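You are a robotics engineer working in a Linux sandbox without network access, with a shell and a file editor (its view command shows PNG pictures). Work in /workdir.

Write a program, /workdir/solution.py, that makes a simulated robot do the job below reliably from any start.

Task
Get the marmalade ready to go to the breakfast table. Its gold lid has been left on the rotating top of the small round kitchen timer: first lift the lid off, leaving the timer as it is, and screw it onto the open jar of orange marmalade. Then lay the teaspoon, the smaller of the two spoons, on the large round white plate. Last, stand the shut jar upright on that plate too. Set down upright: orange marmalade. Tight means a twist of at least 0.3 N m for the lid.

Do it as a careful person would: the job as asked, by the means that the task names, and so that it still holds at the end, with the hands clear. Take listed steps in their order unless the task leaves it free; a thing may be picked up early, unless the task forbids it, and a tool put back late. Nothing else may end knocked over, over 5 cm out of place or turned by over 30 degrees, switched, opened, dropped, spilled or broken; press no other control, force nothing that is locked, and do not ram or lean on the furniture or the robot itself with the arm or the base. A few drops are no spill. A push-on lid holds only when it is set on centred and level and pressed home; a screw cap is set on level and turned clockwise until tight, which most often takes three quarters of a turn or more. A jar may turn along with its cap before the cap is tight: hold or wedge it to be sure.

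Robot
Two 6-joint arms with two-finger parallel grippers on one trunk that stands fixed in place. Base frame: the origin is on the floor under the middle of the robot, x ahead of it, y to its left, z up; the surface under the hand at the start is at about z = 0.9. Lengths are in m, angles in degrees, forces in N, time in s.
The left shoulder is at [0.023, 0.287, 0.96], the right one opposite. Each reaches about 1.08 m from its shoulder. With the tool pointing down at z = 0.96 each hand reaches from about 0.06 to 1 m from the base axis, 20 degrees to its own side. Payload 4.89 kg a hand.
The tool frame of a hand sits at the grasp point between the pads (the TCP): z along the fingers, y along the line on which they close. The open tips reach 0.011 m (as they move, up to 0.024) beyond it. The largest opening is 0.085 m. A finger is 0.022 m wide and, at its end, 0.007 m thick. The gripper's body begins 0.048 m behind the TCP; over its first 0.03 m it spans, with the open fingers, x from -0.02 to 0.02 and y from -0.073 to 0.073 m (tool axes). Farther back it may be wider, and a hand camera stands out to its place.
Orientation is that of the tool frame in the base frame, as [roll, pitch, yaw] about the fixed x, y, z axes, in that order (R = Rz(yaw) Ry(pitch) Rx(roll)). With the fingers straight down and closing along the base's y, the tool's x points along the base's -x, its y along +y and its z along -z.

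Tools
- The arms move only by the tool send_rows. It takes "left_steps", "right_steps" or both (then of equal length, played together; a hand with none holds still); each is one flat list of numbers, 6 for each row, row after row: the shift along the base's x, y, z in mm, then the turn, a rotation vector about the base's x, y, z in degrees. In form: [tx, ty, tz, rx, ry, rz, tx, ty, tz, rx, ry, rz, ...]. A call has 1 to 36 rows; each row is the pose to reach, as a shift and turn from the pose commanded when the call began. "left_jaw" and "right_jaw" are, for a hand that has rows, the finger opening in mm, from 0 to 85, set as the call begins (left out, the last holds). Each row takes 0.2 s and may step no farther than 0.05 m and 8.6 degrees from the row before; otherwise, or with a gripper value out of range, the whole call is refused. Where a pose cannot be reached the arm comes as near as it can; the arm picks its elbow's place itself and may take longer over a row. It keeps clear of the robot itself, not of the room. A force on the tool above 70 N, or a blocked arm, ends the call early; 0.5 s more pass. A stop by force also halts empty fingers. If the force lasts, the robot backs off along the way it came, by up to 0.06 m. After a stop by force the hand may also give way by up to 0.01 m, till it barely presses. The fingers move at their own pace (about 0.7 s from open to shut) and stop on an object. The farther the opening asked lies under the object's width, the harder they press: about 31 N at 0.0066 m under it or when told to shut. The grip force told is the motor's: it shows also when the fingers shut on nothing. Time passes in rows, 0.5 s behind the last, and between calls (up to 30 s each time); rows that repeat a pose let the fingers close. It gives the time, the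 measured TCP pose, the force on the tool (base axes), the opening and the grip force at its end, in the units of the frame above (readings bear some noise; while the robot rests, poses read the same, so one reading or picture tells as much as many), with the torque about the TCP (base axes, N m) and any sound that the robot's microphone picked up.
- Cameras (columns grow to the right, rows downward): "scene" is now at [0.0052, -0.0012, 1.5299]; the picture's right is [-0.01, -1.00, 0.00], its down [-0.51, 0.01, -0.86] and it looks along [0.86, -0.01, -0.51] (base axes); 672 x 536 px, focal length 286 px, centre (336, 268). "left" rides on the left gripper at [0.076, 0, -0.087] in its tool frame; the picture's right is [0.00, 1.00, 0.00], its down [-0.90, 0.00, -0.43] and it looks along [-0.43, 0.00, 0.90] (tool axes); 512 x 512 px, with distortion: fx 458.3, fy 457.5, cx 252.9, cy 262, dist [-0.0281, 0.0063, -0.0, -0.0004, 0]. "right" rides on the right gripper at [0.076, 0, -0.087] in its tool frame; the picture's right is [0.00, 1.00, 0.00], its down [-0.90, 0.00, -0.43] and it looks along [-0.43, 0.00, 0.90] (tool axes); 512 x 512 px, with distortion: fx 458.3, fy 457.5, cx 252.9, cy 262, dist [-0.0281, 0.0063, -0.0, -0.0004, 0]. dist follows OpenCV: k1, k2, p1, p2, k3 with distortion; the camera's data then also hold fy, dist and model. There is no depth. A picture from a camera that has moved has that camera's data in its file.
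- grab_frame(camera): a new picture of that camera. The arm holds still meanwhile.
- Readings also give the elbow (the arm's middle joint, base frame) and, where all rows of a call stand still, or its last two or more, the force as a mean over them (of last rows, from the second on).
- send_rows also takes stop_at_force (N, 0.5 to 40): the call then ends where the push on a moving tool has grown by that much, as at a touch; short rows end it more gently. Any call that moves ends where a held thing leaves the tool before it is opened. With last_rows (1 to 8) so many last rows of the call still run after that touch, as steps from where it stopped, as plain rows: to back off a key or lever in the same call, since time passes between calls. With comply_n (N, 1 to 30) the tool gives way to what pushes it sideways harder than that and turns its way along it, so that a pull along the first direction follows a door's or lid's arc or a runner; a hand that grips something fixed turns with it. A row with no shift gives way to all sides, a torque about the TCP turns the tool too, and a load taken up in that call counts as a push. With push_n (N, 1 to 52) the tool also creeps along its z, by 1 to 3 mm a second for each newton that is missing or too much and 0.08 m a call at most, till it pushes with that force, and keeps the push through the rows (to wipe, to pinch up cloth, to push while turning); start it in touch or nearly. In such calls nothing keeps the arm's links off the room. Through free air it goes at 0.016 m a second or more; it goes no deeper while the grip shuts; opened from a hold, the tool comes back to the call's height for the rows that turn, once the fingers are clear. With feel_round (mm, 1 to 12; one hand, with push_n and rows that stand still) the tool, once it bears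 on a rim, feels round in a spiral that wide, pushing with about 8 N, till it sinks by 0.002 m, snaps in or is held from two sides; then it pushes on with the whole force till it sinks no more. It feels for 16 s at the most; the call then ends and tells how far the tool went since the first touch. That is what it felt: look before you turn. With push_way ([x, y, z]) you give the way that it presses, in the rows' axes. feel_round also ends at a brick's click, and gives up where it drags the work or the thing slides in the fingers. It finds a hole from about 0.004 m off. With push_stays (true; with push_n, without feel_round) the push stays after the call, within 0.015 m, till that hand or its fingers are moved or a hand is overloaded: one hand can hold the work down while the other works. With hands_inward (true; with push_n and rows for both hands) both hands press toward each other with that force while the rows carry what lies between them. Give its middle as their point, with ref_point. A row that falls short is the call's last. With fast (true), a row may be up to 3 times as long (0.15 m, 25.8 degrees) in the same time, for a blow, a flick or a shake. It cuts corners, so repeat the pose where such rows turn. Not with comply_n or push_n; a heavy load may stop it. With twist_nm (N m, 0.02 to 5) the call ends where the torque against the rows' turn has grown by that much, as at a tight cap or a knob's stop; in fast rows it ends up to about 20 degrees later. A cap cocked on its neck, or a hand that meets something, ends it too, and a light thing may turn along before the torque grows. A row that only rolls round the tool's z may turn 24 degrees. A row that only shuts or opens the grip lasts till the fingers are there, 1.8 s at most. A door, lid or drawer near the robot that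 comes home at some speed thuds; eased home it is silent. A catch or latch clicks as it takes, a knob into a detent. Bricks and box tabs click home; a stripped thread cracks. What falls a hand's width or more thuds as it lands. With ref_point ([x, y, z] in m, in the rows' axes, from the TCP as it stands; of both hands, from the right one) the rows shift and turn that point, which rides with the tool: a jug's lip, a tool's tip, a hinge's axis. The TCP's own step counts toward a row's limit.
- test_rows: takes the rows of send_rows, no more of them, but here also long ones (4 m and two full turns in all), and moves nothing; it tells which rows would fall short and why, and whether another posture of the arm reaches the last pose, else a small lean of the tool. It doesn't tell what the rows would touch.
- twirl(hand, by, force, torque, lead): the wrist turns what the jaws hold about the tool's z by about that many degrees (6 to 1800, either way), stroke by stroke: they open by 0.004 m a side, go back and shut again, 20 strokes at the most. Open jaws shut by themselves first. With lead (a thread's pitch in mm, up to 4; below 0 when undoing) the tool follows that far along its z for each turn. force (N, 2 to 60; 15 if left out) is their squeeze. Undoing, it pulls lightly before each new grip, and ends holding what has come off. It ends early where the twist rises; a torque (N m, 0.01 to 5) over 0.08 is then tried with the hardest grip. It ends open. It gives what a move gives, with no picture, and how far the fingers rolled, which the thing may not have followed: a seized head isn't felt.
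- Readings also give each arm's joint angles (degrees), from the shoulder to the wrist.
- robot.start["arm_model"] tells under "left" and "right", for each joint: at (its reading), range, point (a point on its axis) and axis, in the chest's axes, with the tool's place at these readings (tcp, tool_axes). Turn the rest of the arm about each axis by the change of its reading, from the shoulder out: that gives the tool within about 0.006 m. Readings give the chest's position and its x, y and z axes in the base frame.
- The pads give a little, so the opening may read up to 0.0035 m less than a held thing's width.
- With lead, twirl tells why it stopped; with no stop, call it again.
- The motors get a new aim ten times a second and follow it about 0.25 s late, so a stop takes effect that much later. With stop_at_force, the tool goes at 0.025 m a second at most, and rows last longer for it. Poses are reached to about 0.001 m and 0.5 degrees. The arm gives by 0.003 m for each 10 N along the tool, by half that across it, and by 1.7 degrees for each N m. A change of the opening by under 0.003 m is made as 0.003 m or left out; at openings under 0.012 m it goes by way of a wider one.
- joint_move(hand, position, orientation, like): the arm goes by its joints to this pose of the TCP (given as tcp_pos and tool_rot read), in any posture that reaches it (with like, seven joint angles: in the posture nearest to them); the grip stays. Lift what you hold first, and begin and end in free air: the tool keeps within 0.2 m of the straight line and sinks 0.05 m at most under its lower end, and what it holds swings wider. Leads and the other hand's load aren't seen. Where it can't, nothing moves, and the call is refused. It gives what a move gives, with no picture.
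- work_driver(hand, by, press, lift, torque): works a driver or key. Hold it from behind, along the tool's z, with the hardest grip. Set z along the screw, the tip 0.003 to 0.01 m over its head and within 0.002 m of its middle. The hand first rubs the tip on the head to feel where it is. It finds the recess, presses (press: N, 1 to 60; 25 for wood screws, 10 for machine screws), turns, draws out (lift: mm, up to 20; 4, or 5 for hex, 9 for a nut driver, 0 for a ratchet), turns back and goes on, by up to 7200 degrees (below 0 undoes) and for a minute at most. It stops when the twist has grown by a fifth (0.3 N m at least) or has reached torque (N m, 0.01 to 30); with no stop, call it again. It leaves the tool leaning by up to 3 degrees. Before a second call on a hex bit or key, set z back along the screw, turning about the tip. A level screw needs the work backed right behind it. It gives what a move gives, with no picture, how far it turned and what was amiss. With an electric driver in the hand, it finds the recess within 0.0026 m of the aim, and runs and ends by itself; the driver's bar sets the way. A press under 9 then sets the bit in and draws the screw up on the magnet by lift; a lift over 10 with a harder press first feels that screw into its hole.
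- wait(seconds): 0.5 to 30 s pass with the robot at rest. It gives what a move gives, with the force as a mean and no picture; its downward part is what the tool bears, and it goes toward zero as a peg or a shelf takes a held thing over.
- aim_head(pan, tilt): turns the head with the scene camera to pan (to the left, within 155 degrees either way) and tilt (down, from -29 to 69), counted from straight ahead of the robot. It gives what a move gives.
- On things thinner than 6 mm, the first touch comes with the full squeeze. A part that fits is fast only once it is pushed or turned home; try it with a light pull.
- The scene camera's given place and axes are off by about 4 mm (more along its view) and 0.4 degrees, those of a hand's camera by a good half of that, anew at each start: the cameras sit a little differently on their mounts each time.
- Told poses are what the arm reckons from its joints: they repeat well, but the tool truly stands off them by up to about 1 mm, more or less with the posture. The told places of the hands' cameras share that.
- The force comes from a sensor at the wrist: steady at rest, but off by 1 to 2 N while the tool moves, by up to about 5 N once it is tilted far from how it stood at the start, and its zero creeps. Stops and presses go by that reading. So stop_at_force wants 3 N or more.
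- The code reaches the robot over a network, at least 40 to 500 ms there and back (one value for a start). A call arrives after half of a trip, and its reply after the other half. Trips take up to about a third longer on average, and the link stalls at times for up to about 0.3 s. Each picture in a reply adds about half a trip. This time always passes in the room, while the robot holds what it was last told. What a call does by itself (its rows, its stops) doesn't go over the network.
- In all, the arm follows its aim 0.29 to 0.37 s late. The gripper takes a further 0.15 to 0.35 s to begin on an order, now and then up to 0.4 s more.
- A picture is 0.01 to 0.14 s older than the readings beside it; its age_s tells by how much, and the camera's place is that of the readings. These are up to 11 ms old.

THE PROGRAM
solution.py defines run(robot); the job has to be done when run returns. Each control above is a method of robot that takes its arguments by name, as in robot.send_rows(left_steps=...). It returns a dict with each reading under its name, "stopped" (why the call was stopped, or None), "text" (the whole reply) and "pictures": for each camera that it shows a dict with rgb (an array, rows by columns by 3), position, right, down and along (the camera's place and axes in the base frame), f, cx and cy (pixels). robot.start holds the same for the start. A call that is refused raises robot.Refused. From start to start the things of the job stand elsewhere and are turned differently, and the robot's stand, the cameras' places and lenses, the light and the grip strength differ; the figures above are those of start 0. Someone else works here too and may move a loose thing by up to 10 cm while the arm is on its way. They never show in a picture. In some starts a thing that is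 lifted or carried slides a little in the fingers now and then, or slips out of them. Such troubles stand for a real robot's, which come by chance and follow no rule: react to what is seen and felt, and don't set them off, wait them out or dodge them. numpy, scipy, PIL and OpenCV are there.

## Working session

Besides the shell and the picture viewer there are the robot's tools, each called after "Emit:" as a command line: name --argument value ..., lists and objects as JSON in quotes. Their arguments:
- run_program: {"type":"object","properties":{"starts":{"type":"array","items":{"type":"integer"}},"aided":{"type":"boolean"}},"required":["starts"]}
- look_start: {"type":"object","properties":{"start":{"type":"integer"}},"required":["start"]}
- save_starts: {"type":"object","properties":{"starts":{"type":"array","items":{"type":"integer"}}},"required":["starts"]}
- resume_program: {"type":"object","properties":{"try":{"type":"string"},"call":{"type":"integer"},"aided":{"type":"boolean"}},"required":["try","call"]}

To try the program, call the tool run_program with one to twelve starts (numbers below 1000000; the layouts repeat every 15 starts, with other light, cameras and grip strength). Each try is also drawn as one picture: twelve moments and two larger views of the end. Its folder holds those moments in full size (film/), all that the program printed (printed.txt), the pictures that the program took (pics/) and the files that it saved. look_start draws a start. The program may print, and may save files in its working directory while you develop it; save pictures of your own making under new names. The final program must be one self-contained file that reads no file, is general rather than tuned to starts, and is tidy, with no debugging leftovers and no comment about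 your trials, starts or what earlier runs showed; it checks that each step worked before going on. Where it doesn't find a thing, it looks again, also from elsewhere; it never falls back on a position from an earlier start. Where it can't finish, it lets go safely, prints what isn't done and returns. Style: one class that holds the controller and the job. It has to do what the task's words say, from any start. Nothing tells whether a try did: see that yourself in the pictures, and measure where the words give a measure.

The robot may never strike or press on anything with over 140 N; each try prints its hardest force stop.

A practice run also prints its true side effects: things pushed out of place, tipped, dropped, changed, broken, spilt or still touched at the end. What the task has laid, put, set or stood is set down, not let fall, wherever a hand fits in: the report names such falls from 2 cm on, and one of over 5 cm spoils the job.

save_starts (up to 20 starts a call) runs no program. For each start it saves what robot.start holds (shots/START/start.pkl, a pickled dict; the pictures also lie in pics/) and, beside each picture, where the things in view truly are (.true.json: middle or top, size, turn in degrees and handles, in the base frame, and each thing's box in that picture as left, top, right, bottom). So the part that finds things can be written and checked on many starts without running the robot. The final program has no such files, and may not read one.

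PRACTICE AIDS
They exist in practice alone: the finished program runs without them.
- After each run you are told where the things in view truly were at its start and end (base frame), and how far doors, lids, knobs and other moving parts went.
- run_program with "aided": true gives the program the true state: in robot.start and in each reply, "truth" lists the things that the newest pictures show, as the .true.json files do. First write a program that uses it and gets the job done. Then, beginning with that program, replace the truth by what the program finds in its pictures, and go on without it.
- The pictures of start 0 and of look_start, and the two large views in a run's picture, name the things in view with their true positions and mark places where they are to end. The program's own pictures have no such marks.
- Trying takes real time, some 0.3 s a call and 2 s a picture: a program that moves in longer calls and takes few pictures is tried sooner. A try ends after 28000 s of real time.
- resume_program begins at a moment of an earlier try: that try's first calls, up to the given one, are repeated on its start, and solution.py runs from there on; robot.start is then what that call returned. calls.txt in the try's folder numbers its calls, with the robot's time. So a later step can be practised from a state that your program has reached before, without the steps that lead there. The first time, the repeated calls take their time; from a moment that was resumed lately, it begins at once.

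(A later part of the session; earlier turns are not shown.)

```bash
cd /workdir && sed -n 1,520p job.py
```

```text
"""Screw the lid onto the marmalade jar, then put the teaspoon and the jar on the plate."""
from itertools import product

import cv2
import numpy as np
from scipy import ndimage, optimize
from scipy.spatial.transform import Rotation

# Lengths are in metres, angles in degrees.
COUNTER = 0.9
JAR_RADIUS, OPEN_HEIGHT, SHUT_HEIGHT = 0.036, 0.103, 0.1065
GRIP_DEPTH, MASS_DEPTH = 0.034, 0.058  # under the shut jar's top: where it is gripped, and its centre of mass
LID_RADIUS, LID_HEIGHT = 0.0304, 0.014
PLATE_RADIUS, PLATE_HEIGHT, WELL_RADIUS, WELL_FLOOR = 0.134, 0.025, 0.073, 0.006
SPOON_LENGTH, SPOON_LEVEL = 0.14, COUNTER + 0.009
TIGHT = 0.5  # N m, well over the twist that is asked for

ARM_BASE = {"left": np.array([0.06, 0.42]), "right": np.array([0.06, -0.42])}
HAND_CAMERA = np.array([0.076, 0.0, -0.087])
SIGHT = np.array([-0.31, 0.0, 0.95])  # a line of sight that passes clear of the fingers
CLEAR = COUNTER + 0.16  # a hand at this height passes over the things of the job
CARRY = PLATE_HEIGHT + 0.013  # how far the jar is lifted
WORK_AREA = np.array([0.7, 0.0])  # the middle of the counter that the arms reach
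SWEEP = [np.array([x, y]) for y in (0.0, -0.2, 0.2, -0.4, 0.4) for x in (0.55, 0.77)]
CROSSING = 0.22  # how far a hand may look into the other hand's half
TRIES = 10
UP = np.array([0.0, 0.0, 1.0])


# ---------------------------------------------------------------- geometry

def unit(angle):
    return np.stack([np.cos(np.radians(angle)), np.sin(np.radians(angle))], -1)


def bearing(vector):
    return float(np.degrees(np.arctan2(vector[1], vector[0])))


def wrap(angle):
    return (angle + 180) % 360 - 180


def apart(a, b):
    """The level distance between two points."""
    return float(np.linalg.norm(a[:2] - b[:2]))


def at(xy, z):
    xy = np.asarray(xy, float)
    return np.concatenate([xy, np.full(xy.shape[:-1] + (1,), z)], -1)


def grid(span, step):
    ticks = np.arange(-round(span / step), round(span / step) + 1) * step
    return np.stack(np.meshgrid(ticks, ticks, indexing="ij"), -1)


def nearest_on(start, end, point):
    """The point of a segment that is nearest to the given one."""
    way = end - start
    return start + way * np.clip((point - start) @ way / (way @ way + 1e-12), 0, 1)


def route(start, end, obstacle, berth):
    """Level waypoints from start to end that give an obstacle a berth."""
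    gap = nearest_on(start, end, obstacle) - obstacle
    if np.linalg.norm(gap) >= min(berth, apart(start, obstacle), apart(end, obstacle)) - 0.002:
        return [end]
    return [obstacle + 1.2 * berth * unit(bearing(gap)), end]


def turn(vector):
    return Rotation.from_rotvec(vector, degrees=True).as_matrix()


def downward(yaw, lean=0.0, toward=0.0):
    """The tool pointing down, turned by yaw, with its fingers leaning toward a bearing."""
    return turn(lean * at(unit(toward - 90), 0)) @ turn(yaw * UP) @ np.diag([-1.0, 1.0, -1.0])


def yaw_of(rotation):
    return wrap(bearing(rotation[:, 1]) - 90)


def arm_pan(hand, position, rotation):
    """The bearing of the plane in which the arm bends at this pose."""
    wrist = (position - 0.242 * rotation[:, 2])[:2] - ARM_BASE[hand]
    offset = np.degrees(np.arcsin(min(0.133 / np.linalg.norm(wrist), 1)))
    return bearing(wrist) + np.sign(ARM_BASE[hand][1]) * offset


def reaches(hand, position, rotation):
    outward = at(unit(arm_pan(hand, position, rotation)), 0)
    link = np.cross(rotation[:, 2], np.cross(UP, outward))
    wrist = position - 0.242 * rotation[:, 2] - 0.1 * link / np.linalg.norm(link)
    span = wrist - at(ARM_BASE[hand], 0.96)
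    return np.hypot(span @ outward, span[2]) < 0.8


def steepest_pose(hand, point, yaw, offset=(0.0, 0.0, 0.0)):
    """The least leaning pose within reach that has the point at this offset in the tool frame."""
    for lean in range(0, 46, 2):
        rotation = downward(yaw, lean, bearing(point[:2] - ARM_BASE[hand]))
        position = point - rotation @ offset
        if reaches(hand, position, rotation):
            break
    return position, rotation


def approach(position, rotation):
    """The places from which the hand comes to a pose along its fingers: high above, then close behind."""
    behind = position - 0.09 * rotation[:, 2]
    return at(behind[:2], CLEAR + 0.03), behind


def handy(position, rotation):
    """Whether the left hand can come to this pose at the jar and leave it, clear of the counter."""
    above, _ = approach(position, rotation)
    return (rotation[2, 2] < -0.45 and abs(rotation[2, 1]) < 0.4
            and (position + rotation @ HAND_CAMERA)[2] > COUNTER + 0.065
            and abs(yaw_of(rotation) - arm_pan("left", position, rotation)) < 160
            and reaches("left", position, rotation) and reaches("left", above, rotation))


def righting_plans(top, axis, place):
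    """Ways to take the jar across its body and set it down at a place: (merit, grip pose, last pose).

    Standing it up is best; next best is to lay it with its lid toward the arm, ready to be stood up.
    A lying jar is taken at its centre of mass, or it would swivel in the fingers.
    """
    tilt = Rotation.align_vectors([axis], [UP])[0].as_matrix()
    if axis[2] > 0.7:
        depth, slants = GRIP_DEPTH, (40, 50, 25, -40)
    else:
        depth, slants = MASS_DEPTH, (-60, -75, 90, -90, 105, -105, 120, -120)
    wanted = at(unit(bearing(ARM_BASE["left"] - place)), 5)
    endings = [(tilt.T, at(place, COUNTER + SHUT_HEIGHT - depth)),
               (np.eye(3), at(place, COUNTER + JAR_RADIUS))]
    for slant, yaw in product(slants, range(0, 360, 10)):
        rotation = tilt @ downward(yaw, slant, yaw)
        grip = top - depth * axis - 0.006 * rotation[:, 2]
        if not handy(grip, rotation):
            continue
        effort = abs(rotation[2, 1]) + abs(abs(slant) - 40) / 200 + abs(yaw_of(rotation)) / 1000
        for (righted, end), spin in product(endings, range(-135, 136, 45)):
            change = turn(spin * UP) @ righted
            if handy(end, change @ rotation):
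                merit = wanted @ change @ axis - effort - abs(spin) / 500
                yield merit, (grip, rotation), (end, change @ rotation)


# ---------------------------------------------------------------- pictures

def project(pic, points):
    """The columns and rows at which the picture shows these points."""
    axes = np.float32([pic["right"], pic["down"], pic["along"]])
    x, y, depth = np.moveaxis(np.float32(points - pic["position"]) @ axes.T, -1, 0)
    x, y = x / np.maximum(depth, 1e-3), y / np.maximum(depth, 1e-3)
    k1, k2, p1, p2, k3 = np.float32(pic.get("dist", np.zeros(5)))
    r = np.minimum(x * x + y * y, 2)
    column = pic["cx"] + pic["f"] * (x * k + 2 * p1 * x * y + p2 * (r + 2 * x * x))
    row = pic["cy"] + pic.get("fy", pic["f"]) * (y * k + 2 * p2 * x * y + p1 * (r + 2 * y * y))
    return np.float32(np.stack([column, row], -1))


def sample(pic, image, points):
    """The image's values where the picture shows these points; NaN outside of it."""
    return cv2.remap(image, project(pic, points), None, cv2.INTER_LINEAR, borderValue=np.nan)


def on_level(pic, point, z):
    """Where the line of sight through a point meets a level."""
    ray = point - pic["position"]
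    return pic["position"] + ray * (z - pic["position"][2]) / ray[2]


def blur(image, sigma=0.8):
    return cv2.GaussianBlur(np.float32(image), (0, 0), sigma)


def goldness(pic):
    r, g, b = cv2.split(blur(pic["rgb"]))
    return np.clip(np.minimum(g - b, 2.2 * g - 1.1 * r - 0.6 * b) / (r + g + b + 40), -0.08, 0.16)


def orangeness(pic):
    r, g, b = cv2.split(blur(pic["rgb"]))
    return np.minimum(1.2 * (g - b), r - g) / (r + g + b + 40)


def whiteness(pic):
    return np.log(blur(pic["rgb"]).min(2) + 15)


def peaks(scores, spacing, count):
    tops = np.argwhere(scores == ndimage.maximum_filter(scores, spacing))
    return [tuple(top) for top in tops[np.argsort(-scores[tuple(tops.T)])[:count]]]


def find_discs(pic, image, radius, z, middle=WORK_AREA, span=0.5, count=3):
    """The level discs that stand out most in the image, best first."""
    step = min(radius / 8, 0.005)
    places = middle + grid(span + 1.5 * radius, step)
    flat = np.nan_to_num(sample(pic, image - np.median(image), at(places, z)))
    ring = np.linalg.norm(grid(1.45 * radius, step), axis=-1) / radius
    disc, around = ring < 0.95, (ring > 1.1) & (ring < 1.45)
    scores = cv2.filter2D(flat, -1, np.float32(disc / disc.sum() - around / around.sum()))
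    scores[np.abs(places - middle).max(-1) > span] = -np.inf
    return [places[top] for top in peaks(scores, 13, count)]


def fit_arcs(pic, arcs, guess, span, fine=0.0002, depth=0.008):
    """Fit level arcs round a common axis, from coarse to fine; gives the centre and a score.

    An arc is (image, radius, height over the centre, first angle, last angle). The image is
    higher inside the arc than outside, and angle 0 points away from the camera.
    """
    centre, step, depths = guess, span / 12, 3
    while True:
        step = max(step, fine)
        ray = centre - pic["position"]
        shifts = np.unique(np.linspace(-depth, depth, depths))[:, None] * ray / ray[2]
        tries = (centre + at(grid(span, step), 0).reshape(-1, 1, 3) + shifts).reshape(-1, 1, 3)
        gap = max(step, 1.4 * (ray @ ray) / abs(ray[2]) / pic["f"])
        steps = []
        for image, radius, height, first, last in arcs:
            ways = unit(bearing(ray) + np.arange(first, last + 1, 4))
            inside = sample(pic, image, tries + at((radius - gap) * ways, height))
            outside = sample(pic, image, tries + at((radius + gap) * ways, height))
            steps.append(np.nan_to_num(np.tanh(inside - outside)))
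        scores = np.hstack(steps).mean(1)
        centre = tries[scores.argmax(), 0]
        if step <= fine:
            return centre, float(scores.max())
        span, step, depth, depths = 2.5 * step, step / 2.5, 0.7 * depth, 9


def fit_mouth(pic, guess):
    """The middle of the open jar's mouth near the guess, or None."""
    rgb = blur(pic["rgb"])
    red, log = np.log(rgb[..., 0] + 15) / 0.6, np.log(rgb + 20)
    edges = np.sqrt((cv2.Sobel(log, -1, 1, 0) ** 2 + cv2.Sobel(log, -1, 0, 1) ** 2).sum(2))
    edges = np.minimum(blur(edges, 1.0), 1.2) / 0.6
    arcs = [(red, 0.0247, -0.0005, 112, 248), (red, 0.0247, -0.0205, -60, 60),
            (edges, 0.0275, -0.001, -76, 76)]
    centre, score = fit_arcs(pic, arcs, guess, 0.018)
    return centre if score > 0.35 else None


def fit_lid(pic, guess, levels=None):
    """The middle of the lid's top near the guess, or None. Levels are other heights to try."""
    gold = goldness(pic) / 0.1
    arcs = [(gold, LID_RADIUS - 0.0009, -0.002, -92, 92), (gold, LID_RADIUS, -LID_HEIGHT, 116, 244)]
    guesses = [guess] if levels is None else [on_level(pic, guess, z) for z in levels]
    centre, score = max((fit_arcs(pic, arcs, g, 0.018) for g in guesses), key=lambda fit: fit[1])
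    return centre if score > 0.28 else None


def fit_jar(pics, near, span):
    """Fit the shut jar, upright or not, to its gold and orange; gives its top, its axis and a score."""
    lid_rings = [(0.0288, 0.001), (0.0298, LID_HEIGHT)]  # radius, depth under the top
    filling_rings = [(0.025, LID_HEIGHT), (0.032, 0.03), (0.032, 0.102)]
    parts = [np.vstack([at(radius * unit(np.arange(0, 360, 15)), -depth) for radius, depth in rings])
             for rings in (lid_rings, filling_rings)]
    evidence = [(np.clip((goldness(pic) - 0.06) / 0.04, -1, 1),
                 np.clip((orangeness(pic) - np.maximum(goldness(pic), 0) - 0.05) / 0.04, -0.1, 1))
                for pic in pics]

    def tilted(lean):
        angle = 1500 * np.linalg.norm(lean)
        return turn(at(unit(bearing(lean)), 0) * (90 if angle > 55 else angle))

    def misfit(pose):
        top, tilt, score = pose[:3], tilted(pose[3:]), 0
        for pic, images in zip(pics, evidence):
            canvas = np.zeros(images[0].shape, np.uint8)
            for index in (0, 1) if (top - pic["position"]) @ tilt[:, 2] > 0 else (1, 0):
                outline = cv2.convexHull(project(pic, top + parts[index] @ tilt.T))
                cv2.fillConvexPoly(canvas, np.int32(16 * outline), index + 1, shift=4)
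            score += images[0][canvas == 1].sum() + images[1][canvas == 2].sum()
        return -score / len(pics) / 5000

    def refine(pose, size=0.01):
        options = {"initial_simplex": pose + size * np.eye(6, 5), "xatol": 3e-4, "fatol": 1}
        return optimize.minimize(misfit, pose, method="Nelder-Mead", options=options).x

    places = at(near + grid(span + SHUT_HEIGHT, 0.003), COUNTER + 0.07)
    golden = np.nan_to_num(sample(pics[0], blur(np.maximum(evidence[0][0], 0), 16), places))
    guesses = []
    for lid, lean in product(peaks(golden, 15, 3), grid(0.05, 0.01).reshape(-1, 2)):
        axis = tilted(lean)[:, 2]
        height = COUNTER + 0.1 * axis[2] + JAR_RADIUS * np.hypot(*axis[:2]) + 0.005
        guesses.append(np.append(on_level(pics[0], places[lid], height) + 0.006 * axis, lean))
    best = refine(min(map(refine, sorted(guesses, key=misfit)[:4]), key=misfit), -0.005)
    return best[:3], tilted(best[3:])[:, 2], -misfit(best)


def jar_slid(before, after):
    """Whether the foot of the held jar has shifted by over 5 mm between two of the hand's pictures."""
    foot = orangeness(before)[60:260, 170:350]
    column, row = cv2.minMaxLoc(cv2.matchTemplate(orangeness(after), foot, cv2.TM_CCOEFF_NORMED))[3]
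    return np.hypot(column - 170, row - 60) > 15


def spot_jar(pic, near, span):
    top, _, score = fit_jar([pic], near, span)
    return top if score > 0.5 else None


def spot_mouth(pic, near, span):
    place = find_discs(pic, orangeness(pic), JAR_RADIUS, COUNTER + 0.055, near, span)[0]
    top = fit_mouth(pic, at(place, COUNTER + OPEN_HEIGHT))
    return None if top is None else on_level(pic, top, COUNTER + OPEN_HEIGHT)


def spot_lid(pic, near, span):
    place = find_discs(pic, goldness(pic), LID_RADIUS, COUNTER + 0.07, near, span)[0]
    return fit_lid(pic, at(place, COUNTER + 0.07), COUNTER + np.arange(LID_HEIGHT, 0.135, 0.019))


def spot_plate(pic, near, span):
    white, level = whiteness(pic), COUNTER + PLATE_HEIGHT
    fits = [fit_arcs(pic, [(white, PLATE_RADIUS, 0, 0, 359)], at(place, level), 0.05, 0.0008, 0)
            for place in [near] + find_discs(pic, white, PLATE_RADIUS, level, near, span)]
    centre, score = max(fits, key=lambda fit: fit[1])
    return centre[:2] if score > 0.18 else None


def spoon_rise(u):
    """The teaspoon's height over SPOON_LEVEL at a distance from its middle toward its bowl."""
    return np.interp(u, [-0.07, -0.04, 0.02, 0.045], [-0.007, -0.006, 0.004, 0.002])


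def spoon_masks(step, slack, slant):
    """A spoon with its bowl toward the last row, cut into parts that each have their surroundings.

    Gives (is it handle, part, surroundings) for each part, and a mask that compares the two sides.
    The slant of the view bends the spoon's image sideways.
    """
    cut = round(0.062 / step)
    u, v = np.moveaxis(grid(0.088, step)[:, cut:-cut], -1, 0)
    v = v - slant * spoon_rise(u)
    bowl = (np.hypot((u - 0.046) / 0.023, v / 0.0145) - 1) * 0.017
    handle = np.maximum(abs(v) - np.interp(u, [-0.068, 0.02], [0.0042, 0.0025]), abs(u + 0.02) - 0.048)
    gap = np.minimum(bowl, handle) - slack
    inside, around = np.clip(0.5 - gap / slack, 0, 1), (gap > slack) & (gap < slack + 0.007)
    parts = [(True, inside * (u < -0.048), (u < -0.07 - 2 * slack) & (abs(v) < 0.006)),
             (False, inside * (u > 0.05), around & (u > 0.069))]
    for side in (v > 0, v < 0):
        parts.append((False, inside * (side & (u > 0.024)), around & side & (u > 0.024)))
        for middle in (-0.053, -0.023, 0.007):
            zone = abs(u - middle) < 0.015
            parts.append((True, inside * zone, around & side & zone))
    parts = [(kind, np.float32(a / a.sum()), np.float32(b / b.sum())) for kind, a, b in parts]
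    return parts, np.float32(2 * around * np.sign(v) / around.sum())


def match_spoon(pic, middle, span, step, headings):
    """Matches (score, middle, heading of the bowl) of the teaspoon's shape, best first.

    Every part of a shiny spoon shows edges, with a plain surface of one shade on both sides.
    """
    ray = at(middle, SPOON_LEVEL) - pic["position"]
    pixel = np.linalg.norm(ray) / pic["f"]
    image = blur(np.log(pic["rgb"].mean(2) + 20), max(0.7, 0.4 * step / pixel))
    slack = max(0.0015, step, pixel)
    counts = 2 * (np.array(spoon_masks(step, slack, 0)[1].shape) + 2 * round(span / step))
    ticks = [(np.arange(count) - (count - 1) / 2) * step / 2 for count in counts]
    offsets = np.stack(np.meshgrid(*ticks, indexing="ij"), -1)

    def mean(field, mask):
        halved = cv2.resize(np.float32(field), None, fx=0.5, fy=0.5, interpolation=cv2.INTER_AREA)
        return cv2.matchTemplate(halved, mask, cv2.TM_CCORR)

    matches = []
    for heading in headings:
        axes = unit(np.array([heading, heading + 90]))
        parts, lopsided = spoon_masks(step, slack, ray[:2] @ axes[1] / abs(ray[2]))
        flat = sample(pic, image, at(middle + offsets @ axes, SPOON_LEVEL))
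        along, across = (np.nan_to_num(np.minimum(abs(slope) * 4 * max(pixel, 0.001) / step, 0.35), nan=0.17)
                         for slope in np.gradient(flat))
        any_edge, long_edge = np.hypot(along, across), np.maximum(across - along / 2, 0)
        ratios = np.sort([np.log((mean(long_edge if handle else any_edge, part) + 0.03)
                                 / (mean(across if handle else any_edge, around) + 0.03))
                          for handle, part, around in parts], 0)
        uneven = abs(mean(np.nan_to_num(flat, nan=image.mean()), lopsided))
        scores = (ratios.mean(0) + ratios[:2].mean(0) - uneven) / 2
        matches += [(float(scores[top]), middle + grid(span, step)[top] @ axes, float(heading))
                    for top in peaks(scores, 15, 2)]
    return sorted(matches, key=lambda match: -match[0])


def find_spoons(pic, middle, span, count=3):
    """Good matches of the teaspoon's shape at different places, best first."""
    found = []
    for _, place, heading in match_spoon(pic, middle, span, 0.003, range(0, 360, 5)):
        if len(found) < count and all(apart(place, match[1]) > 0.05 for match in found):
            found.append(match_spoon(pic, place, 0.008, 0.0012, heading + np.arange(-4, 5))[0])
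    return sorted((match for match in found if match[0] > 0.6), key=lambda match: -match[0])


def is_teaspoon(pic, middle, heading):
    """Whether a match has a wide bowl and ends where a teaspoon ends, unlike larger cutlery."""
    offsets = grid(0.095, 0.0006)
    u, v = np.moveaxis(offsets, -1, 0)
    axes = unit(np.array([heading, heading + 90]))
    places = np.dstack([middle + offsets @ axes, SPOON_LEVEL + spoon_rise(u)])
    flat = sample(pic, blur(np.log(pic["rgb"].mean(2) + 20), 0.7), places)
    edges = np.nan_to_num(np.minimum(3.3 * abs(np.gradient(flat)[1]), 0.35)) + 0.03

    def stands_out(along, inner, outer, combine):
        zone = abs(u - along) < 0.008
        beside = combine([edges[zone & (abs(v - side) < 0.005)].mean() for side in (-0.023, 0.023)])
        return max(np.log(edges[zone & (abs(v) >= inner) & (abs(v) < outer)].mean() / beside), 0)

    overhang = stands_out(-0.084, 0, 0.007, np.mean) + stands_out(0.084, 0, 0.012, np.mean)
    return stands_out(0.046, 0.009, 0.015, np.min) - overhang > 0.55


def spot_spoon(pic, near, span):
    """The teaspoon's middle and the heading of its bowl, as (x, y, heading), or None."""
    for _, middle, heading in find_spoons(pic, near, span):
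        if is_teaspoon(pic, middle, heading):
            return np.append(middle, heading)
    return None


def spoon_ends(spoon):
    half = SPOON_LENGTH / 2 * unit(spoon[2])
    return spoon[:2] - half, spoon[:2] + half


# ---------------------------------------------------------------- the controller and the job

class MarmaladeJob:
    def __init__(self, robot):
        self.robot = robot
        self.now = dict(robot.start)
        self.aim = {hand: self.pose(hand) for hand in ARM_BASE}
        self.camera_shift = {hand: np.zeros(3) for hand in ARM_BASE}
        self.held = {}  # hand: (thing, least width of a good grip, opening that lets it go)
        self.last_seen = {}
        self.timer = self.mouth = self.plate = self.plate_from_head = self.spoon = None
        self.lid_turn = 0.0
        self.blocked_grips = 0
        self.jar_set_down = False

    def run(self):
        steps = [("the lid is not screwed onto the jar", self.shut_jar),
                 ("the teaspoon is not on the plate", self.lay_spoon),
                 ("the jar is not standing on the plate beside the teaspoon", self.stand_jar)]
        try:
            self.now.update(self.robot.aim_head(pan=0, tilt=42))
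            while steps:
                steps[0][1]()
                steps.pop(0)
            print("Done: the jar is shut tight and stands on the plate beside the teaspoon.")
        except (RuntimeError, self.robot.Refused) as trouble:
            print(f"Not done: {'; '.join(text for text, _ in steps)} ({trouble}).")
        for hand in ARM_BASE:
            self.let_go(hand)
        for hand in ARM_BASE:
            self.park(hand)

    # Moving

    def pose(self, hand):
        rotation = Rotation.from_euler("xyz", self.now[f"{hand}_tool_rot"], degrees=True)
        return np.array(self.now[f"{hand}_tcp_pos"]), rotation.as_matrix()

    def send(self, hand, rows, jaw=None, **options):
        """Play rows; tells whether they were stopped or fell short."""
        if jaw is not None:
            options[f"{hand}_jaw"] = jaw
        self.now.update(self.robot.send_rows(**{f"{hand}_steps": np.ravel(rows).tolist()}, **options))
        position, rotation = self.aim[hand]
        self.aim[hand] = position + rows[-1][:3] / 1000, turn(rows[-1][3:]) @ rotation
        halted = bool(self.now["stopped"]) or "short by" in self.now["text"]
        if halted or "push_n" in options:
            self.aim[hand] = self.pose(hand)
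        return halted

    def move(self, hand, position, rotation=None, jaw=None, step=0.03, **options):
        """Go straight to a pose, turning the way that the wrist allows; tells whether it was halted."""
        start, first = self.aim[hand]
        joints = self.now[f"{hand}_joint angles"]
        wound = np.sign(ARM_BASE[hand][1]) * (joints[6] - joints[0])
        yaw = wound + wrap(yaw_of(first) - wound)
        spin = 0.0 if rotation is None else yaw_of(rotation) - yaw
        tilt = turn(-yaw * UP) @ first
        swing = np.zeros(3)
        if rotation is not None:
            swing = Rotation.from_matrix(turn(-(yaw + spin) * UP) @ rotation @ tilt.T).as_rotvec(degrees=True)
        sweep = abs(spin) + np.linalg.norm(swing)
        count = int(np.ceil(max(1, np.linalg.norm(position - start) / step, sweep / 8)))
        way = [(start + (position - start) * t, turn((yaw + spin * t) * UP) @ turn(swing * t) @ tilt)
               for t in np.minimum(np.arange(1, count + 3) / count, 1)]
        batch = 36 if sweep < 170 else 21
        for index in range(0, len(way), batch):
            here, facing = self.aim[hand]
            rows = [np.append(1000 * (p - here), Rotation.from_matrix(r @ facing.T).as_rotvec(degrees=True))
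                    for p, r in way[index:index + batch]]
            if self.send(hand, rows, jaw, **options):
                return True
        return False

    def travel(self, hand, position, rotation, jaw=85):
        """Move through free air, by way of the parking place if the straight way is out of reach."""
        if self.move(hand, position, rotation, jaw) and not self.now["stopped"]:
            self.park(hand)
            self.move(hand, position, rotation, jaw)

    def creep(self, hand, position, rotation=None, force=5):
        """Move slowly, and stop at a touch."""
        return self.move(hand, position, rotation, step=0.005, stop_at_force=force)

    def lower(self, hand, z, force):
        """Go down gently, as far as this height at most; tells whether something was touched."""
```

```bash
cd /workdir && sed -n 520,1100p job.py
```

```text
        """Go down gently, as far as this height at most; tells whether something was touched."""
        return self.move(hand, at(self.aim[hand][0][:2], z), step=0.002, stop_at_force=force)

    def park(self, hand):
        position = np.array([0.42, 0.48 * np.sign(ARM_BASE[hand][1]), COUNTER + 0.25])
        if np.linalg.norm(position - self.aim[hand][0]) > 0.005:
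            self.move(hand, position, downward(0), jaw=85)

    def grip(self, hand, thing, least, most, jaw=0):
        """Shut the fingers; tells whether they found something between these widths."""
        self.held[hand] = thing, least, min(85, round(1000 * self.now[f"{hand}_grip_width"]))
        self.send(hand, [np.zeros(6)], jaw)
        return least < self.now[f"{hand}_grip_width"] < most

    def holds(self, hand):
        return hand in self.held and self.now[f"{hand}_grip_width"] > self.held[hand][1]

    def release(self, hand):
        thing, _, opening = self.held.pop(hand)
        self.last_seen[thing] = self.pose(hand)[0][:2]
        self.send(hand, [np.zeros(6)], opening)

    def let_go(self, hand):
        """Set down whatever the hand still holds, and draw the hand clear."""
        if self.holds(hand):
            self.lower(hand, COUNTER + 0.015, 7 if self.held[hand][0] == "jar" else 4)
        if hand in self.held:
            self.release(hand)
        position, rotation = self.aim[hand]
        if position[2] < CLEAR - 0.002:
            self.move(hand, position - 0.075 * rotation[:, 2], step=0.015)
        if self.aim[hand][0][2] < CLEAR - 0.002:
            self.move(hand, *steepest_pose(hand, at(self.aim[hand][0][:2], CLEAR), yaw_of(rotation)))

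    def persist(self, step, hand, trouble):
        """Repeat a step, which looks afresh each time, until it reports that its goal holds."""
        for _ in range(TRIES):
            if step():
                return
            self.let_go(hand)
            self.park(hand)
        raise RuntimeError(trouble)

    # Looking

    def snap(self, camera):
        self.now.update(self.robot.grab_frame(camera=camera))
        pic = dict(self.now["pictures"][camera])
        pic["position"] = np.array(pic["position"], float)
        if camera in ARM_BASE:
            pic["position"] += self.pose(camera)[1] @ self.camera_shift[camera]
        return pic

    def overview(self):
        """A picture from the head, with the free hands out of the way."""
        for hand in ARM_BASE:
            if hand not in self.held:
                self.park(hand)
        return self.snap("scene")

    def look(self, hand, place, side):
        """A hand's picture of the counter round a place, with the hand turned to a side."""
        own = np.sign(ARM_BASE[hand][1])
        place = np.array([place[0], own * max(own * place[1], -CROSSING)])
        yaw = bearing(place - ARM_BASE[hand]) + side
        self.travel(hand, *steepest_pose(hand, at(place, COUNTER), yaw, HAND_CAMERA + 0.39 * SIGHT))
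        return self.snap(hand)

    def search(self, hand, thing, spot, suggest=None):
        """Look where the thing was last, where the head suggests, then all over the counter."""
        def places():
            if thing in self.last_seen:
                yield self.last_seen[thing]
            for place in suggest(self.overview()) if suggest else []:
                if np.all(abs(place - WORK_AREA) < (0.31, 0.5)):
                    yield place
            yield from (place for place in SWEEP if np.sign(ARM_BASE[hand][1]) * place[1] > -CROSSING)

        for side in (0, 60, -60):
            for place in places():
                found = spot(self.look(hand, place, side), place, 0.14)
                if found is not None and apart(found, place) > 0.06:  # make sure from straight ahead
                    found = spot(self.look(hand, found[:2], side), found[:2], 0.04)
                if found is not None:
                    self.last_seen[thing] = found[:2]
                    return found
        raise RuntimeError(f"the {thing} was not found")

    def find_lid(self):
        return self.search("left", "lid", spot_lid,
                           lambda pic: find_discs(pic, goldness(pic), LID_RADIUS, COUNTER + 0.08))

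    def find_spoon(self, hand):
        self.spoon = self.search(hand, "teaspoon", spot_spoon,
                                 lambda pic: [m[1] for m in find_spoons(pic, WORK_AREA, 0.36, 5)])

    def find_plate(self, hand):
        """Measure the plate with a hand's camera, and note where the head sees it at that time."""
        for _ in range(TRIES):
            self.plate_from_head = spot_plate(self.overview(), WORK_AREA, 0.4)
            if self.plate_from_head is not None:
                self.last_seen["plate"] = self.plate_from_head
            self.plate = self.search(hand, "plate", spot_plate)
            if not self.plate_moved():
                return

    def plate_moved(self):
        """Whether the head, looking past the arm, sees the plate elsewhere; if so, follow it."""
        before = self.plate_from_head
        seen = None if before is None else spot_plate(self.snap("scene"), before, 0.14)
        if seen is None or apart(seen, before) < 0.011:
            return False
        self.plate_from_head, self.plate = seen, self.plate + seen - before
        return True

    def pinpoint(self, fit, top, calibrate=False):
        """Measure a round top from three sides; None if the views disagree.

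        The views give its height as well or, where that is known, the camera's offset on its mount.
        """
        terms, marks = [], []
        for yaw in (-90, 0, 90):
            height = max(0.075, CLEAR - 0.015 - top[2])
            self.move("left", *steepest_pose("left", top, yaw, [0, 0, height]), jaw=85)
            pic = self.snap("left")
            found = fit(pic, top)
            if found is None:
                return None
            ray = found - pic["position"]
            terms.append(np.c_[np.eye(2), -(self.pose("left")[1][:2, :2] if calibrate else ray[:2] / ray[2])])
            marks.append(on_level(pic, found, top[2])[:2])
        terms, marks = np.vstack(terms), np.hstack(marks)
        x, y, *rest = solution = np.linalg.lstsq(terms, marks, rcond=None)[0]
        if abs(terms @ solution - marks).max() > 0.002:
            return None
        if not calibrate:
            return np.array([x, y, top[2] + rest[0]])
        if np.linalg.norm(rest) > 0.01:
            return None
        self.camera_shift["left"][:2] += rest
        return np.array([x, y, top[2]])

    def still_there(self, fit, top, tolerance=0.004):
        """Whether the left hand's camera sees a round top where it was."""
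        pic = self.snap("left")
        found = fit(pic, top)
        return found is not None and apart(on_level(pic, found, top[2]), top) < tolerance

    # The lid

    def shut_jar(self):
        self.persist(self.hold_jar, "right", "the jar could not be held")
        self.persist(lambda: self.set_lid_on() and self.tighten_lid(), "left", "the lid would not go on")
        self.let_go("left")
        self.release("right")
        self.let_go("right")

    def hold_jar(self):
        """Take the open jar low on its body with the right hand, while the left camera watches."""
        mouth = self.search("left", "jar", spot_mouth,
                            lambda pic: find_discs(pic, orangeness(pic), JAR_RADIUS, COUNTER + 0.06))
        mouth = self.pinpoint(fit_mouth, mouth, calibrate=True)
        if mouth is None:
            return False
        self.move("left", *steepest_pose("left", mouth, 0, [0, 0, 0.09]))
        # The hand comes in square to the plane of its arm, which keeps the forearm off the counter.
        grip, heading = at(mouth[:2], COUNTER + 0.038), 90.0
        for _ in range(8):
            rotation = downward(heading - 180, 77, heading)
            heading += (arm_pan("right", grip, rotation) + 91 - heading) / 2
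        grip -= 0.001 * rotation[:, 2]
        before = grip - 0.075 * rotation[:, 2]
        self.move("right", at(before[:2], CLEAR), rotation, jaw=85)
        if self.creep("right", before) or not self.still_there(fit_mouth, mouth):
            return False
        if self.creep("right", grip) or not self.still_there(fit_mouth, mouth):
            return False
        if not self.grip("right", "jar", 0.067, 0.076):
            return False
        self.mouth = self.pinpoint(fit_mouth, mouth)
        if self.mouth is None:
            return False
        self.mouth[2] = COUNTER + OPEN_HEIGHT
        return True

    def set_lid_on(self):
        """Lift the lid straight off whatever it lies on, and leave it loose on the jar's neck."""
        lid = self.pinpoint(fit_lid, self.find_lid())
        if lid is None:
            return False
        if self.timer is None or 0.04 < lid[2] - COUNTER < 0.09:
            self.timer = lid[:2]
        grip = lid + 0.009 * UP  # the fingertips end above the lid's lower edge, clear of the timer
        self.move("left", grip + 0.03 * UP, downward(90), jaw=76)
        if self.creep("left", grip, force=4) or not self.still_there(fit_lid, lid):
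            return False
        if not self.grip("left", "lid", 0.056, 0.065):
            return False
        above = self.mouth + 0.036 * UP
        if self.creep("left", at(grip[:2], above[2]), force=8):
            self.release("left")
            return apart(lid, self.mouth) < 0.003  # the thread holds it already
        if self.move("left", above, step=0.015) or not self.holds("left"):
            return False
        self.seat_lid()
        self.release("left")
        self.let_go("left")
        lid = self.pinpoint(fit_lid, self.mouth + 0.0065 * UP)
        return lid is not None and apart(lid, self.mouth) < 0.003 and lid[2] < self.mouth[2] + 0.0105

    def seat_lid(self):
        """Lower the held lid onto the neck. Where it lands on the rim, centre it by eye, then by feel."""
        for corrections_left in range(4, -1, -1):
            self.lower("left", self.mouth[2] + 0.008, 5)
            position = self.pose("left")[0]
            if not corrections_left or not self.holds("left") or position[2] < self.mouth[2] + 0.02:
                return
            pic = self.snap("left")
            lid = fit_lid(pic, position - 0.009 * UP)
            if lid is None or lid[2] < self.mouth[2] + 0.01 and apart(lid, self.mouth) < 0.003:
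                return
            miss = on_level(pic, lid, self.mouth[2] + LID_HEIGHT)[:2] - self.mouth[:2]
            if np.linalg.norm(miss) < 0.002:
                self.send("left", [np.zeros(6)] * 2, push_n=8, feel_round=4)
                self.move("left", self.aim["left"][0] + 0.004 * UP)
            else:
                self.move("left", position + at(-miss, 0.012), step=0.005)

    def tighten_lid(self):
        """Turn the lid clockwise under a light push, in strokes as long as the wrist allows."""
        for _ in range(3):
            self.move("left", at(self.mouth[:2], CLEAR), downward(0), jaw=76)
            self.roll(168 - self.now["left_joint angles"][6])
            if self.creep("left", self.mouth + 0.015 * UP):
                return False
            zero = self.now["left_moment"][2]
            if not self.grip("left", "lid", 0.056, 0.065):
                return False
            twist = 0.0
            while twist < TIGHT and self.now["left_joint angles"][6] > -158 and self.holds("left"):
                angle = 15 if twist < 0.15 else 4
                if self.roll(-angle, push_n=6):
                    break
                self.lid_turn += angle
                twist = self.now["left_moment"][2] - zero
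            cocked = twist >= TIGHT and self.lid_turn < 90
            if cocked:
                self.roll(self.lid_turn)
                self.lid_turn = 0.0
            self.release("left")
            if twist >= TIGHT:
                return not cocked
            self.let_go("left")
        return False

    def roll(self, angle, **options):
        """Turn the left hand about the vertical."""
        shares = np.linspace(0, 1, 2 + int(abs(angle) / 8))[1:]
        return self.send("left", [np.append(np.zeros(3), angle * share * UP) for share in shares], **options)

    # The teaspoon

    def lay_spoon(self):
        self.persist(self.spoon_step, "right", "the teaspoon could not be laid down")

    def spoon_step(self):
        """Check whether the teaspoon lies well on the plate; if not, take it there."""
        self.find_plate("right")
        self.find_spoon("right")
        if self.spoon_on_plate() and self.jar_room(self.jar_spot()) > 0.005:
            return True
        if self.pick_spoon():
            self.carry_spoon()
        return False

    def spoon_on_plate(self):
        return all(apart(end, self.plate) < PLATE_RADIUS - 0.02 for end in spoon_ends(self.spoon))

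    def spoon_grip(self):
        """A point on the handle and a yaw that keep the hand clear of the jar, or None.

        Each time that something has been in the hand's way, another grip is chosen.
        """
        grips = []
        for along in (-0.008, 0.01, -0.028):
            point = self.spoon[:2] + along * unit(self.spoon[2])
            for yaw in sorted((wrap(self.spoon[2]), wrap(self.spoon[2] + 180)), key=abs):
                x, y, _ = at(self.last_seen["jar"] - point, 0) @ downward(yaw)
                room = np.hypot(max(abs(x - 0.03) - 0.075, 0), max(abs(y) - 0.067, 0))
                if room > JAR_RADIUS + 0.004 and yaw > -140:
                    grips.append((point, yaw))
        return grips[self.blocked_grips % len(grips)] if grips else None

    def pick_spoon(self):
        """Measure the teaspoon from close above, then pinch its handle just clear of the counter."""
        if self.spoon_grip() is None:
            self.move_jar_aside(self.spoon[:2])
            return False
        point, yaw = self.spoon_grip()
        hover = steepest_pose("right", at(point, SPOON_LEVEL), yaw, [0, 0, CLEAR - SPOON_LEVEL])
        if self.creep("right", *hover, force=6):
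            self.blocked_grips += 1
            return False
        self.spoon = spot_spoon(self.snap("right"), self.spoon[:2], 0.02)
        if self.spoon is None or self.spoon_grip() is None:
            return False
        point, yaw = self.spoon_grip()
        beside_plate = 0 < apart(point, self.plate) - PLATE_RADIUS < 0.032
        self.move("right", *steepest_pose("right", at(point, CLEAR), yaw), jaw=17 if beside_plate else 30)
        if not self.creep("right", at(point, COUNTER + 0.036), force=4):
            self.lower("right", COUNTER + 0.014, 4)
        self.move("right", self.aim["right"][0] + 0.0015 * UP)
        headings = self.spoon[2] + np.arange(-8, 9, 2)
        if match_spoon(self.snap("right"), self.spoon[:2], 0.012, 0.0012, headings)[0][0] < 0.05:
            self.blocked_grips += self.pose("right")[0][2] > COUNTER + 0.036
            return False
        if not self.grip("right", "teaspoon", 0.003, 0.013):
            self.blocked_grips += 1
            return False
        return True

    def carry_spoon(self):
        """Carry the teaspoon low, and lay it along the side of the plate's well."""
        start, rotation = self.aim["right"]
        yaw, height = yaw_of(rotation), COUNTER + 0.066
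        side = bearing(ARM_BASE["right"] - self.plate) + 20
        new_yaw = min((wrap(side + 90), wrap(side - 90)), key=lambda y: abs(y - yaw) + 360 * (abs(y) > 145))
        offset = 0.046 * unit(side) + (start[:2] - self.spoon[:2]) @ unit(yaw) * unit(new_yaw)
        if self.move("right", at(start[:2], height), step=0.015):
            return
        if self.carry("right", route(start[:2], self.plate + offset, self.last_seen["jar"], 0.12)[:-1]):
            self.set_on_plate("right", offset, lambda xy: steepest_pose("right", at(xy, height), new_yaw), 3)

    def carry(self, hand, way):
        """Carry the load level through waypoints; tells whether it got there."""
        for point in way:
            if not self.holds(hand) or self.creep(hand, at(point, self.aim[hand][0][2]), force=6):
                return False
        return self.holds(hand)

    def set_on_plate(self, hand, offset, pose_over, force):
        """Set the load down on the plate, following the plate if it is moved; tells whether it did."""
        for _ in range(TRIES):
            if not self.holds(hand) or self.creep(hand, *pose_over(self.plate + offset), force=6):
                return False
            if self.plate_moved():
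                continue
            over = self.aim[hand][0]
            if not self.holds(hand) or not self.lower(hand, over[2] - 0.045, force):
                return False
            if not self.plate_moved():
                held = self.holds(hand)
                self.release(hand)
                return held
            self.move(hand, over, step=0.01)
        return False

    # The jar

    def stand_jar(self):
        self.persist(self.jar_step, "left", "the jar could not be stood on the plate")

    def jar_room(self, place):
        """The room to spare between the jar at a place, the teaspoon and the edge of the plate's well."""
        from_spoon = apart(nearest_on(*spoon_ends(self.spoon), place), place) - 0.015
        return min(from_spoon, WELL_RADIUS + 0.006 - apart(place, self.plate)) - JAR_RADIUS

    def jar_spot(self):
        """The roomiest place for the jar on the plate."""
        return max(self.plate + grid(0.036, 0.002).reshape(-1, 2), key=self.jar_room)

    def find_jar(self):
        """The shut jar's top and axis, measured from three sides."""
        self.park("right")
        top = self.search("left", "jar", spot_jar,
                          lambda pic: find_discs(pic, orangeness(pic), JAR_RADIUS, COUNTER + 0.06))
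        pics = [self.look("left", top[:2], side) for side in (0, -70, 70)]
        top, axis, _ = fit_jar(pics, top[:2], 0.06)
        level = COUNTER + SHUT_HEIGHT + (WELL_FLOOR if apart(top, self.plate) < WELL_RADIUS else 0)
        flat = axis[2] > 0.95 and (self.jar_set_down or not self.near_plate(top))
        lid = fit_lid(pics[0], top) if flat else None
        return (top, axis) if lid is None else (on_level(pics[0], lid, level), UP)

    def near_plate(self, point):
        return apart(point, self.plate) < PLATE_RADIUS + 0.016

    def jar_step(self):
        """Check whether the jar was set down well beside the teaspoon; if not, take it there."""
        self.find_plate("left")
        top, axis = self.find_jar()
        set_down, self.jar_set_down = self.jar_set_down, False
        if axis[2] < 0.95 or self.near_plate(top) and not set_down:
            self.bring_jar_back(top, axis)
            return False
        self.find_spoon("left")
        if self.near_plate(top):
            return self.spoon_on_plate() and self.jar_room(top[:2]) > -0.006
        if not self.spoon_on_plate():
            self.lay_spoon()
            return False
        self.jar_set_down = self.carry_jar(top)
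        return False

    def carry_jar(self, top):
        """Carry the jar low onto the plate, making sure before the rim that it has not slid down."""
        spot = self.jar_spot()
        way = [top[:2]] + route(top[:2], spot, self.timer, 0.085)[:-1]
        brink = spot + min(apart(way[-1], spot), 0.215) * unit(bearing(way[-1] - spot))
        heading = bearing(spot - top[:2])
        if not self.pick_jar(top, heading):
            return False
        gripped = self.snap("left")
        if not self.lift_jar(CARRY) or not self.carry("left", way[1:] + [brink]):
            return False
        if jar_slid(gripped, self.snap("left")):
            return False
        offset, height = spot - self.plate, self.aim["left"][0][2]
        return self.set_on_plate("left", offset, lambda xy: self.jar_pose(at(xy, height), heading), 7)

    @staticmethod
    def jar_pose(position, heading):
        """The left hand leans far, for reach, and faces the way that it carries if it can.

        With the fingers at both sides of that way, a jar that slips is left standing behind.
        """
        outward = bearing(position[:2] - ARM_BASE["left"])
        for share in np.linspace(1, 0, 6):
            yaw = outward + share * np.clip(wrap(heading - outward), -55, 55)
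            if reaches("left", position, downward(yaw, 40, yaw)):
                break
        return position, downward(yaw, 40, yaw)

    def pick_jar(self, top, heading):
        """Take the standing jar by its body, from above and behind."""
        grip, rotation = self.jar_pose(top - GRIP_DEPTH * UP, heading)
        grip = grip - 0.005 * at(rotation[:2, 2], 0)
        self.travel("left", grip + 0.1 * UP, rotation)
        return self.still_there(fit_lid, top, 0.008) and self.take_jar(grip)

    def lift_jar(self, height):
        return not self.move("left", self.aim["left"][0] + height * UP, step=0.005) and self.holds("left")

    def take_jar(self, grip):
        """Ease the fingers round the jar and shut them, only to the lid's width, lest they snatch at it."""
        self.creep("left", grip, force=4)
        return self.pose("left")[0][2] < grip[2] + 0.006 and self.grip("left", "jar", 0.067, 0.076, jaw=61)

    def move_jar_aside(self, point):
        """Make room for the right hand at a point by standing the jar on a free spot near by."""
        top, _ = self.find_jar()

        def merit(spot):
            passing = apart(nearest_on(top[:2], spot, self.timer), self.timer)
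            rooms = (apart(spot, point) - 0.125, passing - 0.085, apart(spot, self.plate) - 0.19,
                     spot[0] - top[0] + 0.02)
            return min(*rooms, 0.015) - 0.05 * apart(spot, top)
        spot = max(top[:2] + grid(0.12, 0.01).reshape(-1, 2), key=merit)
        if self.pick_jar(top, bearing(top[:2] - ARM_BASE["left"])) and self.lift_jar(0.012):
            self.creep("left", at(spot, self.aim["left"][0][2]), force=6)
        self.let_go("left")

    def bring_jar_back(self, top, axis):
        """Take the jar from wherever it has ended up, in any attitude, back to the counter where it stood."""
        away = self.mouth[:2] - self.plate
        place = self.plate + max(np.linalg.norm(away), PLATE_RADIUS + 0.08) * unit(bearing(away))
        plans = list(righting_plans(top, axis, place))
        if not plans:
            raise RuntimeError("the jar lies out of reach")
        _, (grip, rotation), (end, last_rotation) = max(plans, key=lambda plan: plan[0])
        above, behind = approach(grip, rotation)
        self.travel("left", above, rotation)
        if self.creep("left", behind, rotation) or not self.take_jar(grip):
            return
        bottom = top[2] - SHUT_HEIGHT * axis[2] - JAR_RADIUS * np.hypot(*axis[:2])
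        if (self.lift_jar(max(COUNTER + CARRY - bottom, 0.015))
                and self.carry("left", route(grip[:2], place, self.timer, 0.12))):
            self.move("left", end + CARRY * UP, last_rotation, step=0.003)


def run(robot):
    MarmaladeJob(robot).run()
```

```bash
cd /workdir && for s in 151 157; do echo == $s; grep -E "DROP|CLOSE|pick_spoon|TOUCH|spot_spoon" runs/035_start$s/trace.txt | cut -c1-170 | head -32; done; cat dev/x11.py; diff dev/job_v6.py job.py
```

```text
== 151
#15 pic6 spot_spoon -> [0.6083, -0.2293, 245.0]
#17 pic7 spot_spoon -> [0.6093, -0.2298, 246.0]
    #20 t55.6 right {'stop_at_force': 4} tcp [0.6128, -0.2228, 0.9236] w 0.0299 F [-0.8, -0.6, 1.6] Mz 0.0 STOP stopped in row 9 (right hand): TOUCH 
CLOSE 0.42
#23 pic8 pick_spoon -> True
DROP 0.168
#37 pic12 spot_spoon -> [0.6958, -0.0944, 321.0]
#39 pic13 spot_spoon -> [0.6954, -0.094, 320.0]
    #42 t109.4 right {'stop_at_force': 4} tcp [0.6896, -0.0886, 0.9237] w 0.0304 F [-0.5, -0.9, 1.2] Mz 0.01 STOP stopped in row 9 (right hand): TOUCH 
CLOSE 0.4
#45 pic14 pick_spoon -> True
DROP 0.128
#59 pic18 spot_spoon -> None
#63 pic20 spot_spoon -> None
#65 pic21 spot_spoon -> [0.677, 0.0186, 271.0]
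#67 pic22 spot_spoon -> [0.6846, -0.0069, 281.0]
#69 pic23 spot_spoon -> None
#69 pic23 pick_spoon -> False
#76 pic27 spot_spoon -> [0.6854, -0.0102, 282.0]
#78 pic28 spot_spoon -> None
#78 pic28 pick_spoon -> False
#85 pic32 spot_spoon -> [0.6847, -0.0077, 281.0]
#87 pic33 spot_spoon -> None
#87 pic33 pick_spoon -> False
#94 pic37 spot_spoon -> [0.6848, -0.008, 281.0]
#96 pic38 spot_spoon -> None
#96 pic38 pick_spoon -> False
#103 pic42 spot_spoon -> [0.6843, -0.0067, 281.0]
#105 pic43 spot_spoon -> None
#105 pic43 pick_spoon -> False
#112 pic47 spot_spoon -> [0.6852, -0.0099, 281.0]
#114 pic48 spot_spoon -> None
== 157
#15 pic6 spot_spoon -> [0.4841, -0.0872, 40.0]
#17 pic7 spot_spoon -> [0.4841, -0.0872, 39.0]
    #20 t52.2 right {'stop_at_force': 4} tcp [0.4781, -0.0922, 0.9277] w 0.0304 F [0.1, -0.5, 1.4] Mz 0.01 STOP stopped in row 8 (right hand): TOUCH 
CLOSE -0.28
#22 pic8 pick_spoon -> False
#31 pic12 spot_spoon -> [0.5371, -0.0728, 35.0]
#33 pic13 spot_spoon -> [0.5365, -0.0731, 36.0]
    #36 t90.4 right {'stop_at_force': 4} tcp [0.5298, -0.0779, 0.9242] w 0.0296 F [-0.1, -0.7, 0.8] Mz 0.02 STOP stopped in row 8 (right hand): TOUCH 
CLOSE 0.36
#39 pic14 pick_spoon -> True
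    #41 t96.8 right {'stop_at_force': 6} tcp [0.5334, -0.0763, 0.9673] w 0.0032 F [0.3, 0.0, 0.3] Mz 0.01 STOP stopped in row 3 (right hand): TOUCH 
    #42 t100.1 right {'stop_at_force': 4} tcp [0.5336, -0.0763, 0.9456] w 0.0032 F [0.2, 0.0, 0.8] Mz 0.0 STOP stopped in row 13 (right hand): TOUCH 
#52 pic18 spot_spoon -> [0.5264, -0.0711, 47.0]
#54 pic19 spot_spoon -> [0.5269, -0.0707, 47.0]
    #57 t136.9 right {'stop_at_force': 4} tcp [0.5216, -0.077, 0.924] w 0.0304 F [0.4, -0.2, 0.8] Mz 0.02 STOP stopped in row 9 (right hand): TOUCH 
CLOSE 0.43
#60 pic20 pick_spoon -> True
DROP 0.115
#74 pic24 spot_spoon -> [0.6015, 0.0107, 252.0]
#76 pic25 spot_spoon -> [0.6025, 0.0136, 249.0]
#78 pic26 spot_spoon -> None
#78 pic26 pick_spoon -> False
#85 pic30 spot_spoon -> [0.6021, 0.0124, 249.0]
#87 pic31 spot_spoon -> None
#87 pic31 pick_spoon -> False
#94 pic35 spot_spoon -> [0.6021, 0.0124, 249.0]
#96 pic36 spot_spoon -> None
#96 pic36 pick_spoon -> False
#103 pic40 spot_spoon -> [0.6021, 0.0124, 249.0]
#105 pic41 spot_spoon -> None
#105 pic41 pick_spoon -> False
#112 pic45 spot_spoon -> [0.6025, 0.0136, 249.0]
_drops = [2]
_sop = MarmaladeJob.set_on_plate
def _sop2(self, hand, offset, pose_over, force):
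    start, end = self.aim[hand][0][:2], self.plate + offset
    if hand == 'right' and _drops[0] > 0 and apart(start, self.plate) > 0.17:
        _drops[0] -= 1
        r = np.random.default_rng().uniform(0.11, 0.17)
        t = np.linspace(0, 1, 400); pts = start + t[:, None] * (end - start)
        k = np.argmin(abs(np.linalg.norm(pts - self.plate, axis=1) - r))
        if self.creep(hand, *pose_over(pts[k]), force=6): return False
        self.send(hand, [np.zeros(6)] * 3, 13)
        self.send(hand, [np.zeros(6)], 0)
        _p('DROP', round(r, 3))
        return False
    return _sop(self, hand, offset, pose_over, force)
MarmaladeJob.set_on_plate = _sop2
def _main(robot):
    j = MarmaladeJob(robot); j.now.update(robot.aim_head(pan=0, tilt=42))
    j.search("left", "jar", spot_mouth, lambda pic: find_discs(pic, orangeness(pic), JAR_RADIUS, COUNTER + 0.06))
    try: j.lay_spoon(); print('laid')
    except RuntimeError as e: print(e)
_ms = match_spoon
def match_spoon(*a):
    v = _ms(*a)
    if sys._getframe(1).f_code.co_name == 'pick_spoon': _p('CLOSE', round(v[0][0], 2))
    return v
401c401
<     return sorted((match for match in found if match[0] > 0.55), key=lambda match: -match[0])
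---
>     return sorted((match for match in found if match[0] > 0.6), key=lambda match: -match[0])
407c407
<     u, v = offsets[..., 0], abs(offsets[..., 1])
---
>     u, v = np.moveaxis(offsets, -1, 0)
413c413
<     def stands_out(along, inner, outer):
---
>     def stands_out(along, inner, outer, combine):
415,416c415,416
<         beside = edges[zone & (abs(v - 0.023) < 0.005)].mean()
<         return max(np.log(edges[zone & (v >= inner) & (v < outer)].mean() / beside), 0)
---
>         beside = combine([edges[zone & (abs(v - side) < 0.005)].mean() for side in (-0.023, 0.023)])
>         return max(np.log(edges[zone & (abs(v) >= inner) & (abs(v) < outer)].mean() / beside), 0)
418,419c418,419
<     overhang = stands_out(-0.084, 0, 0.007) + stands_out(0.084, 0, 0.012)
<     return stands_out(0.046, 0.009, 0.015) - overhang > 0.4
---
>     overhang = stands_out(-0.084, 0, 0.007, np.mean) + stands_out(0.084, 0, 0.012, np.mean)
>     return stands_out(0.046, 0.009, 0.015, np.min) - overhang > 0.55
827c827,828
<         self.move("right", *steepest_pose("right", at(point, CLEAR), yaw), jaw=30)
---
>         beside_plate = 0 < apart(point, self.plate) - PLATE_RADIUS < 0.032
>         self.move("right", *steepest_pose("right", at(point, CLEAR), yaw), jaw=17 if beside_plate else 30)
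```

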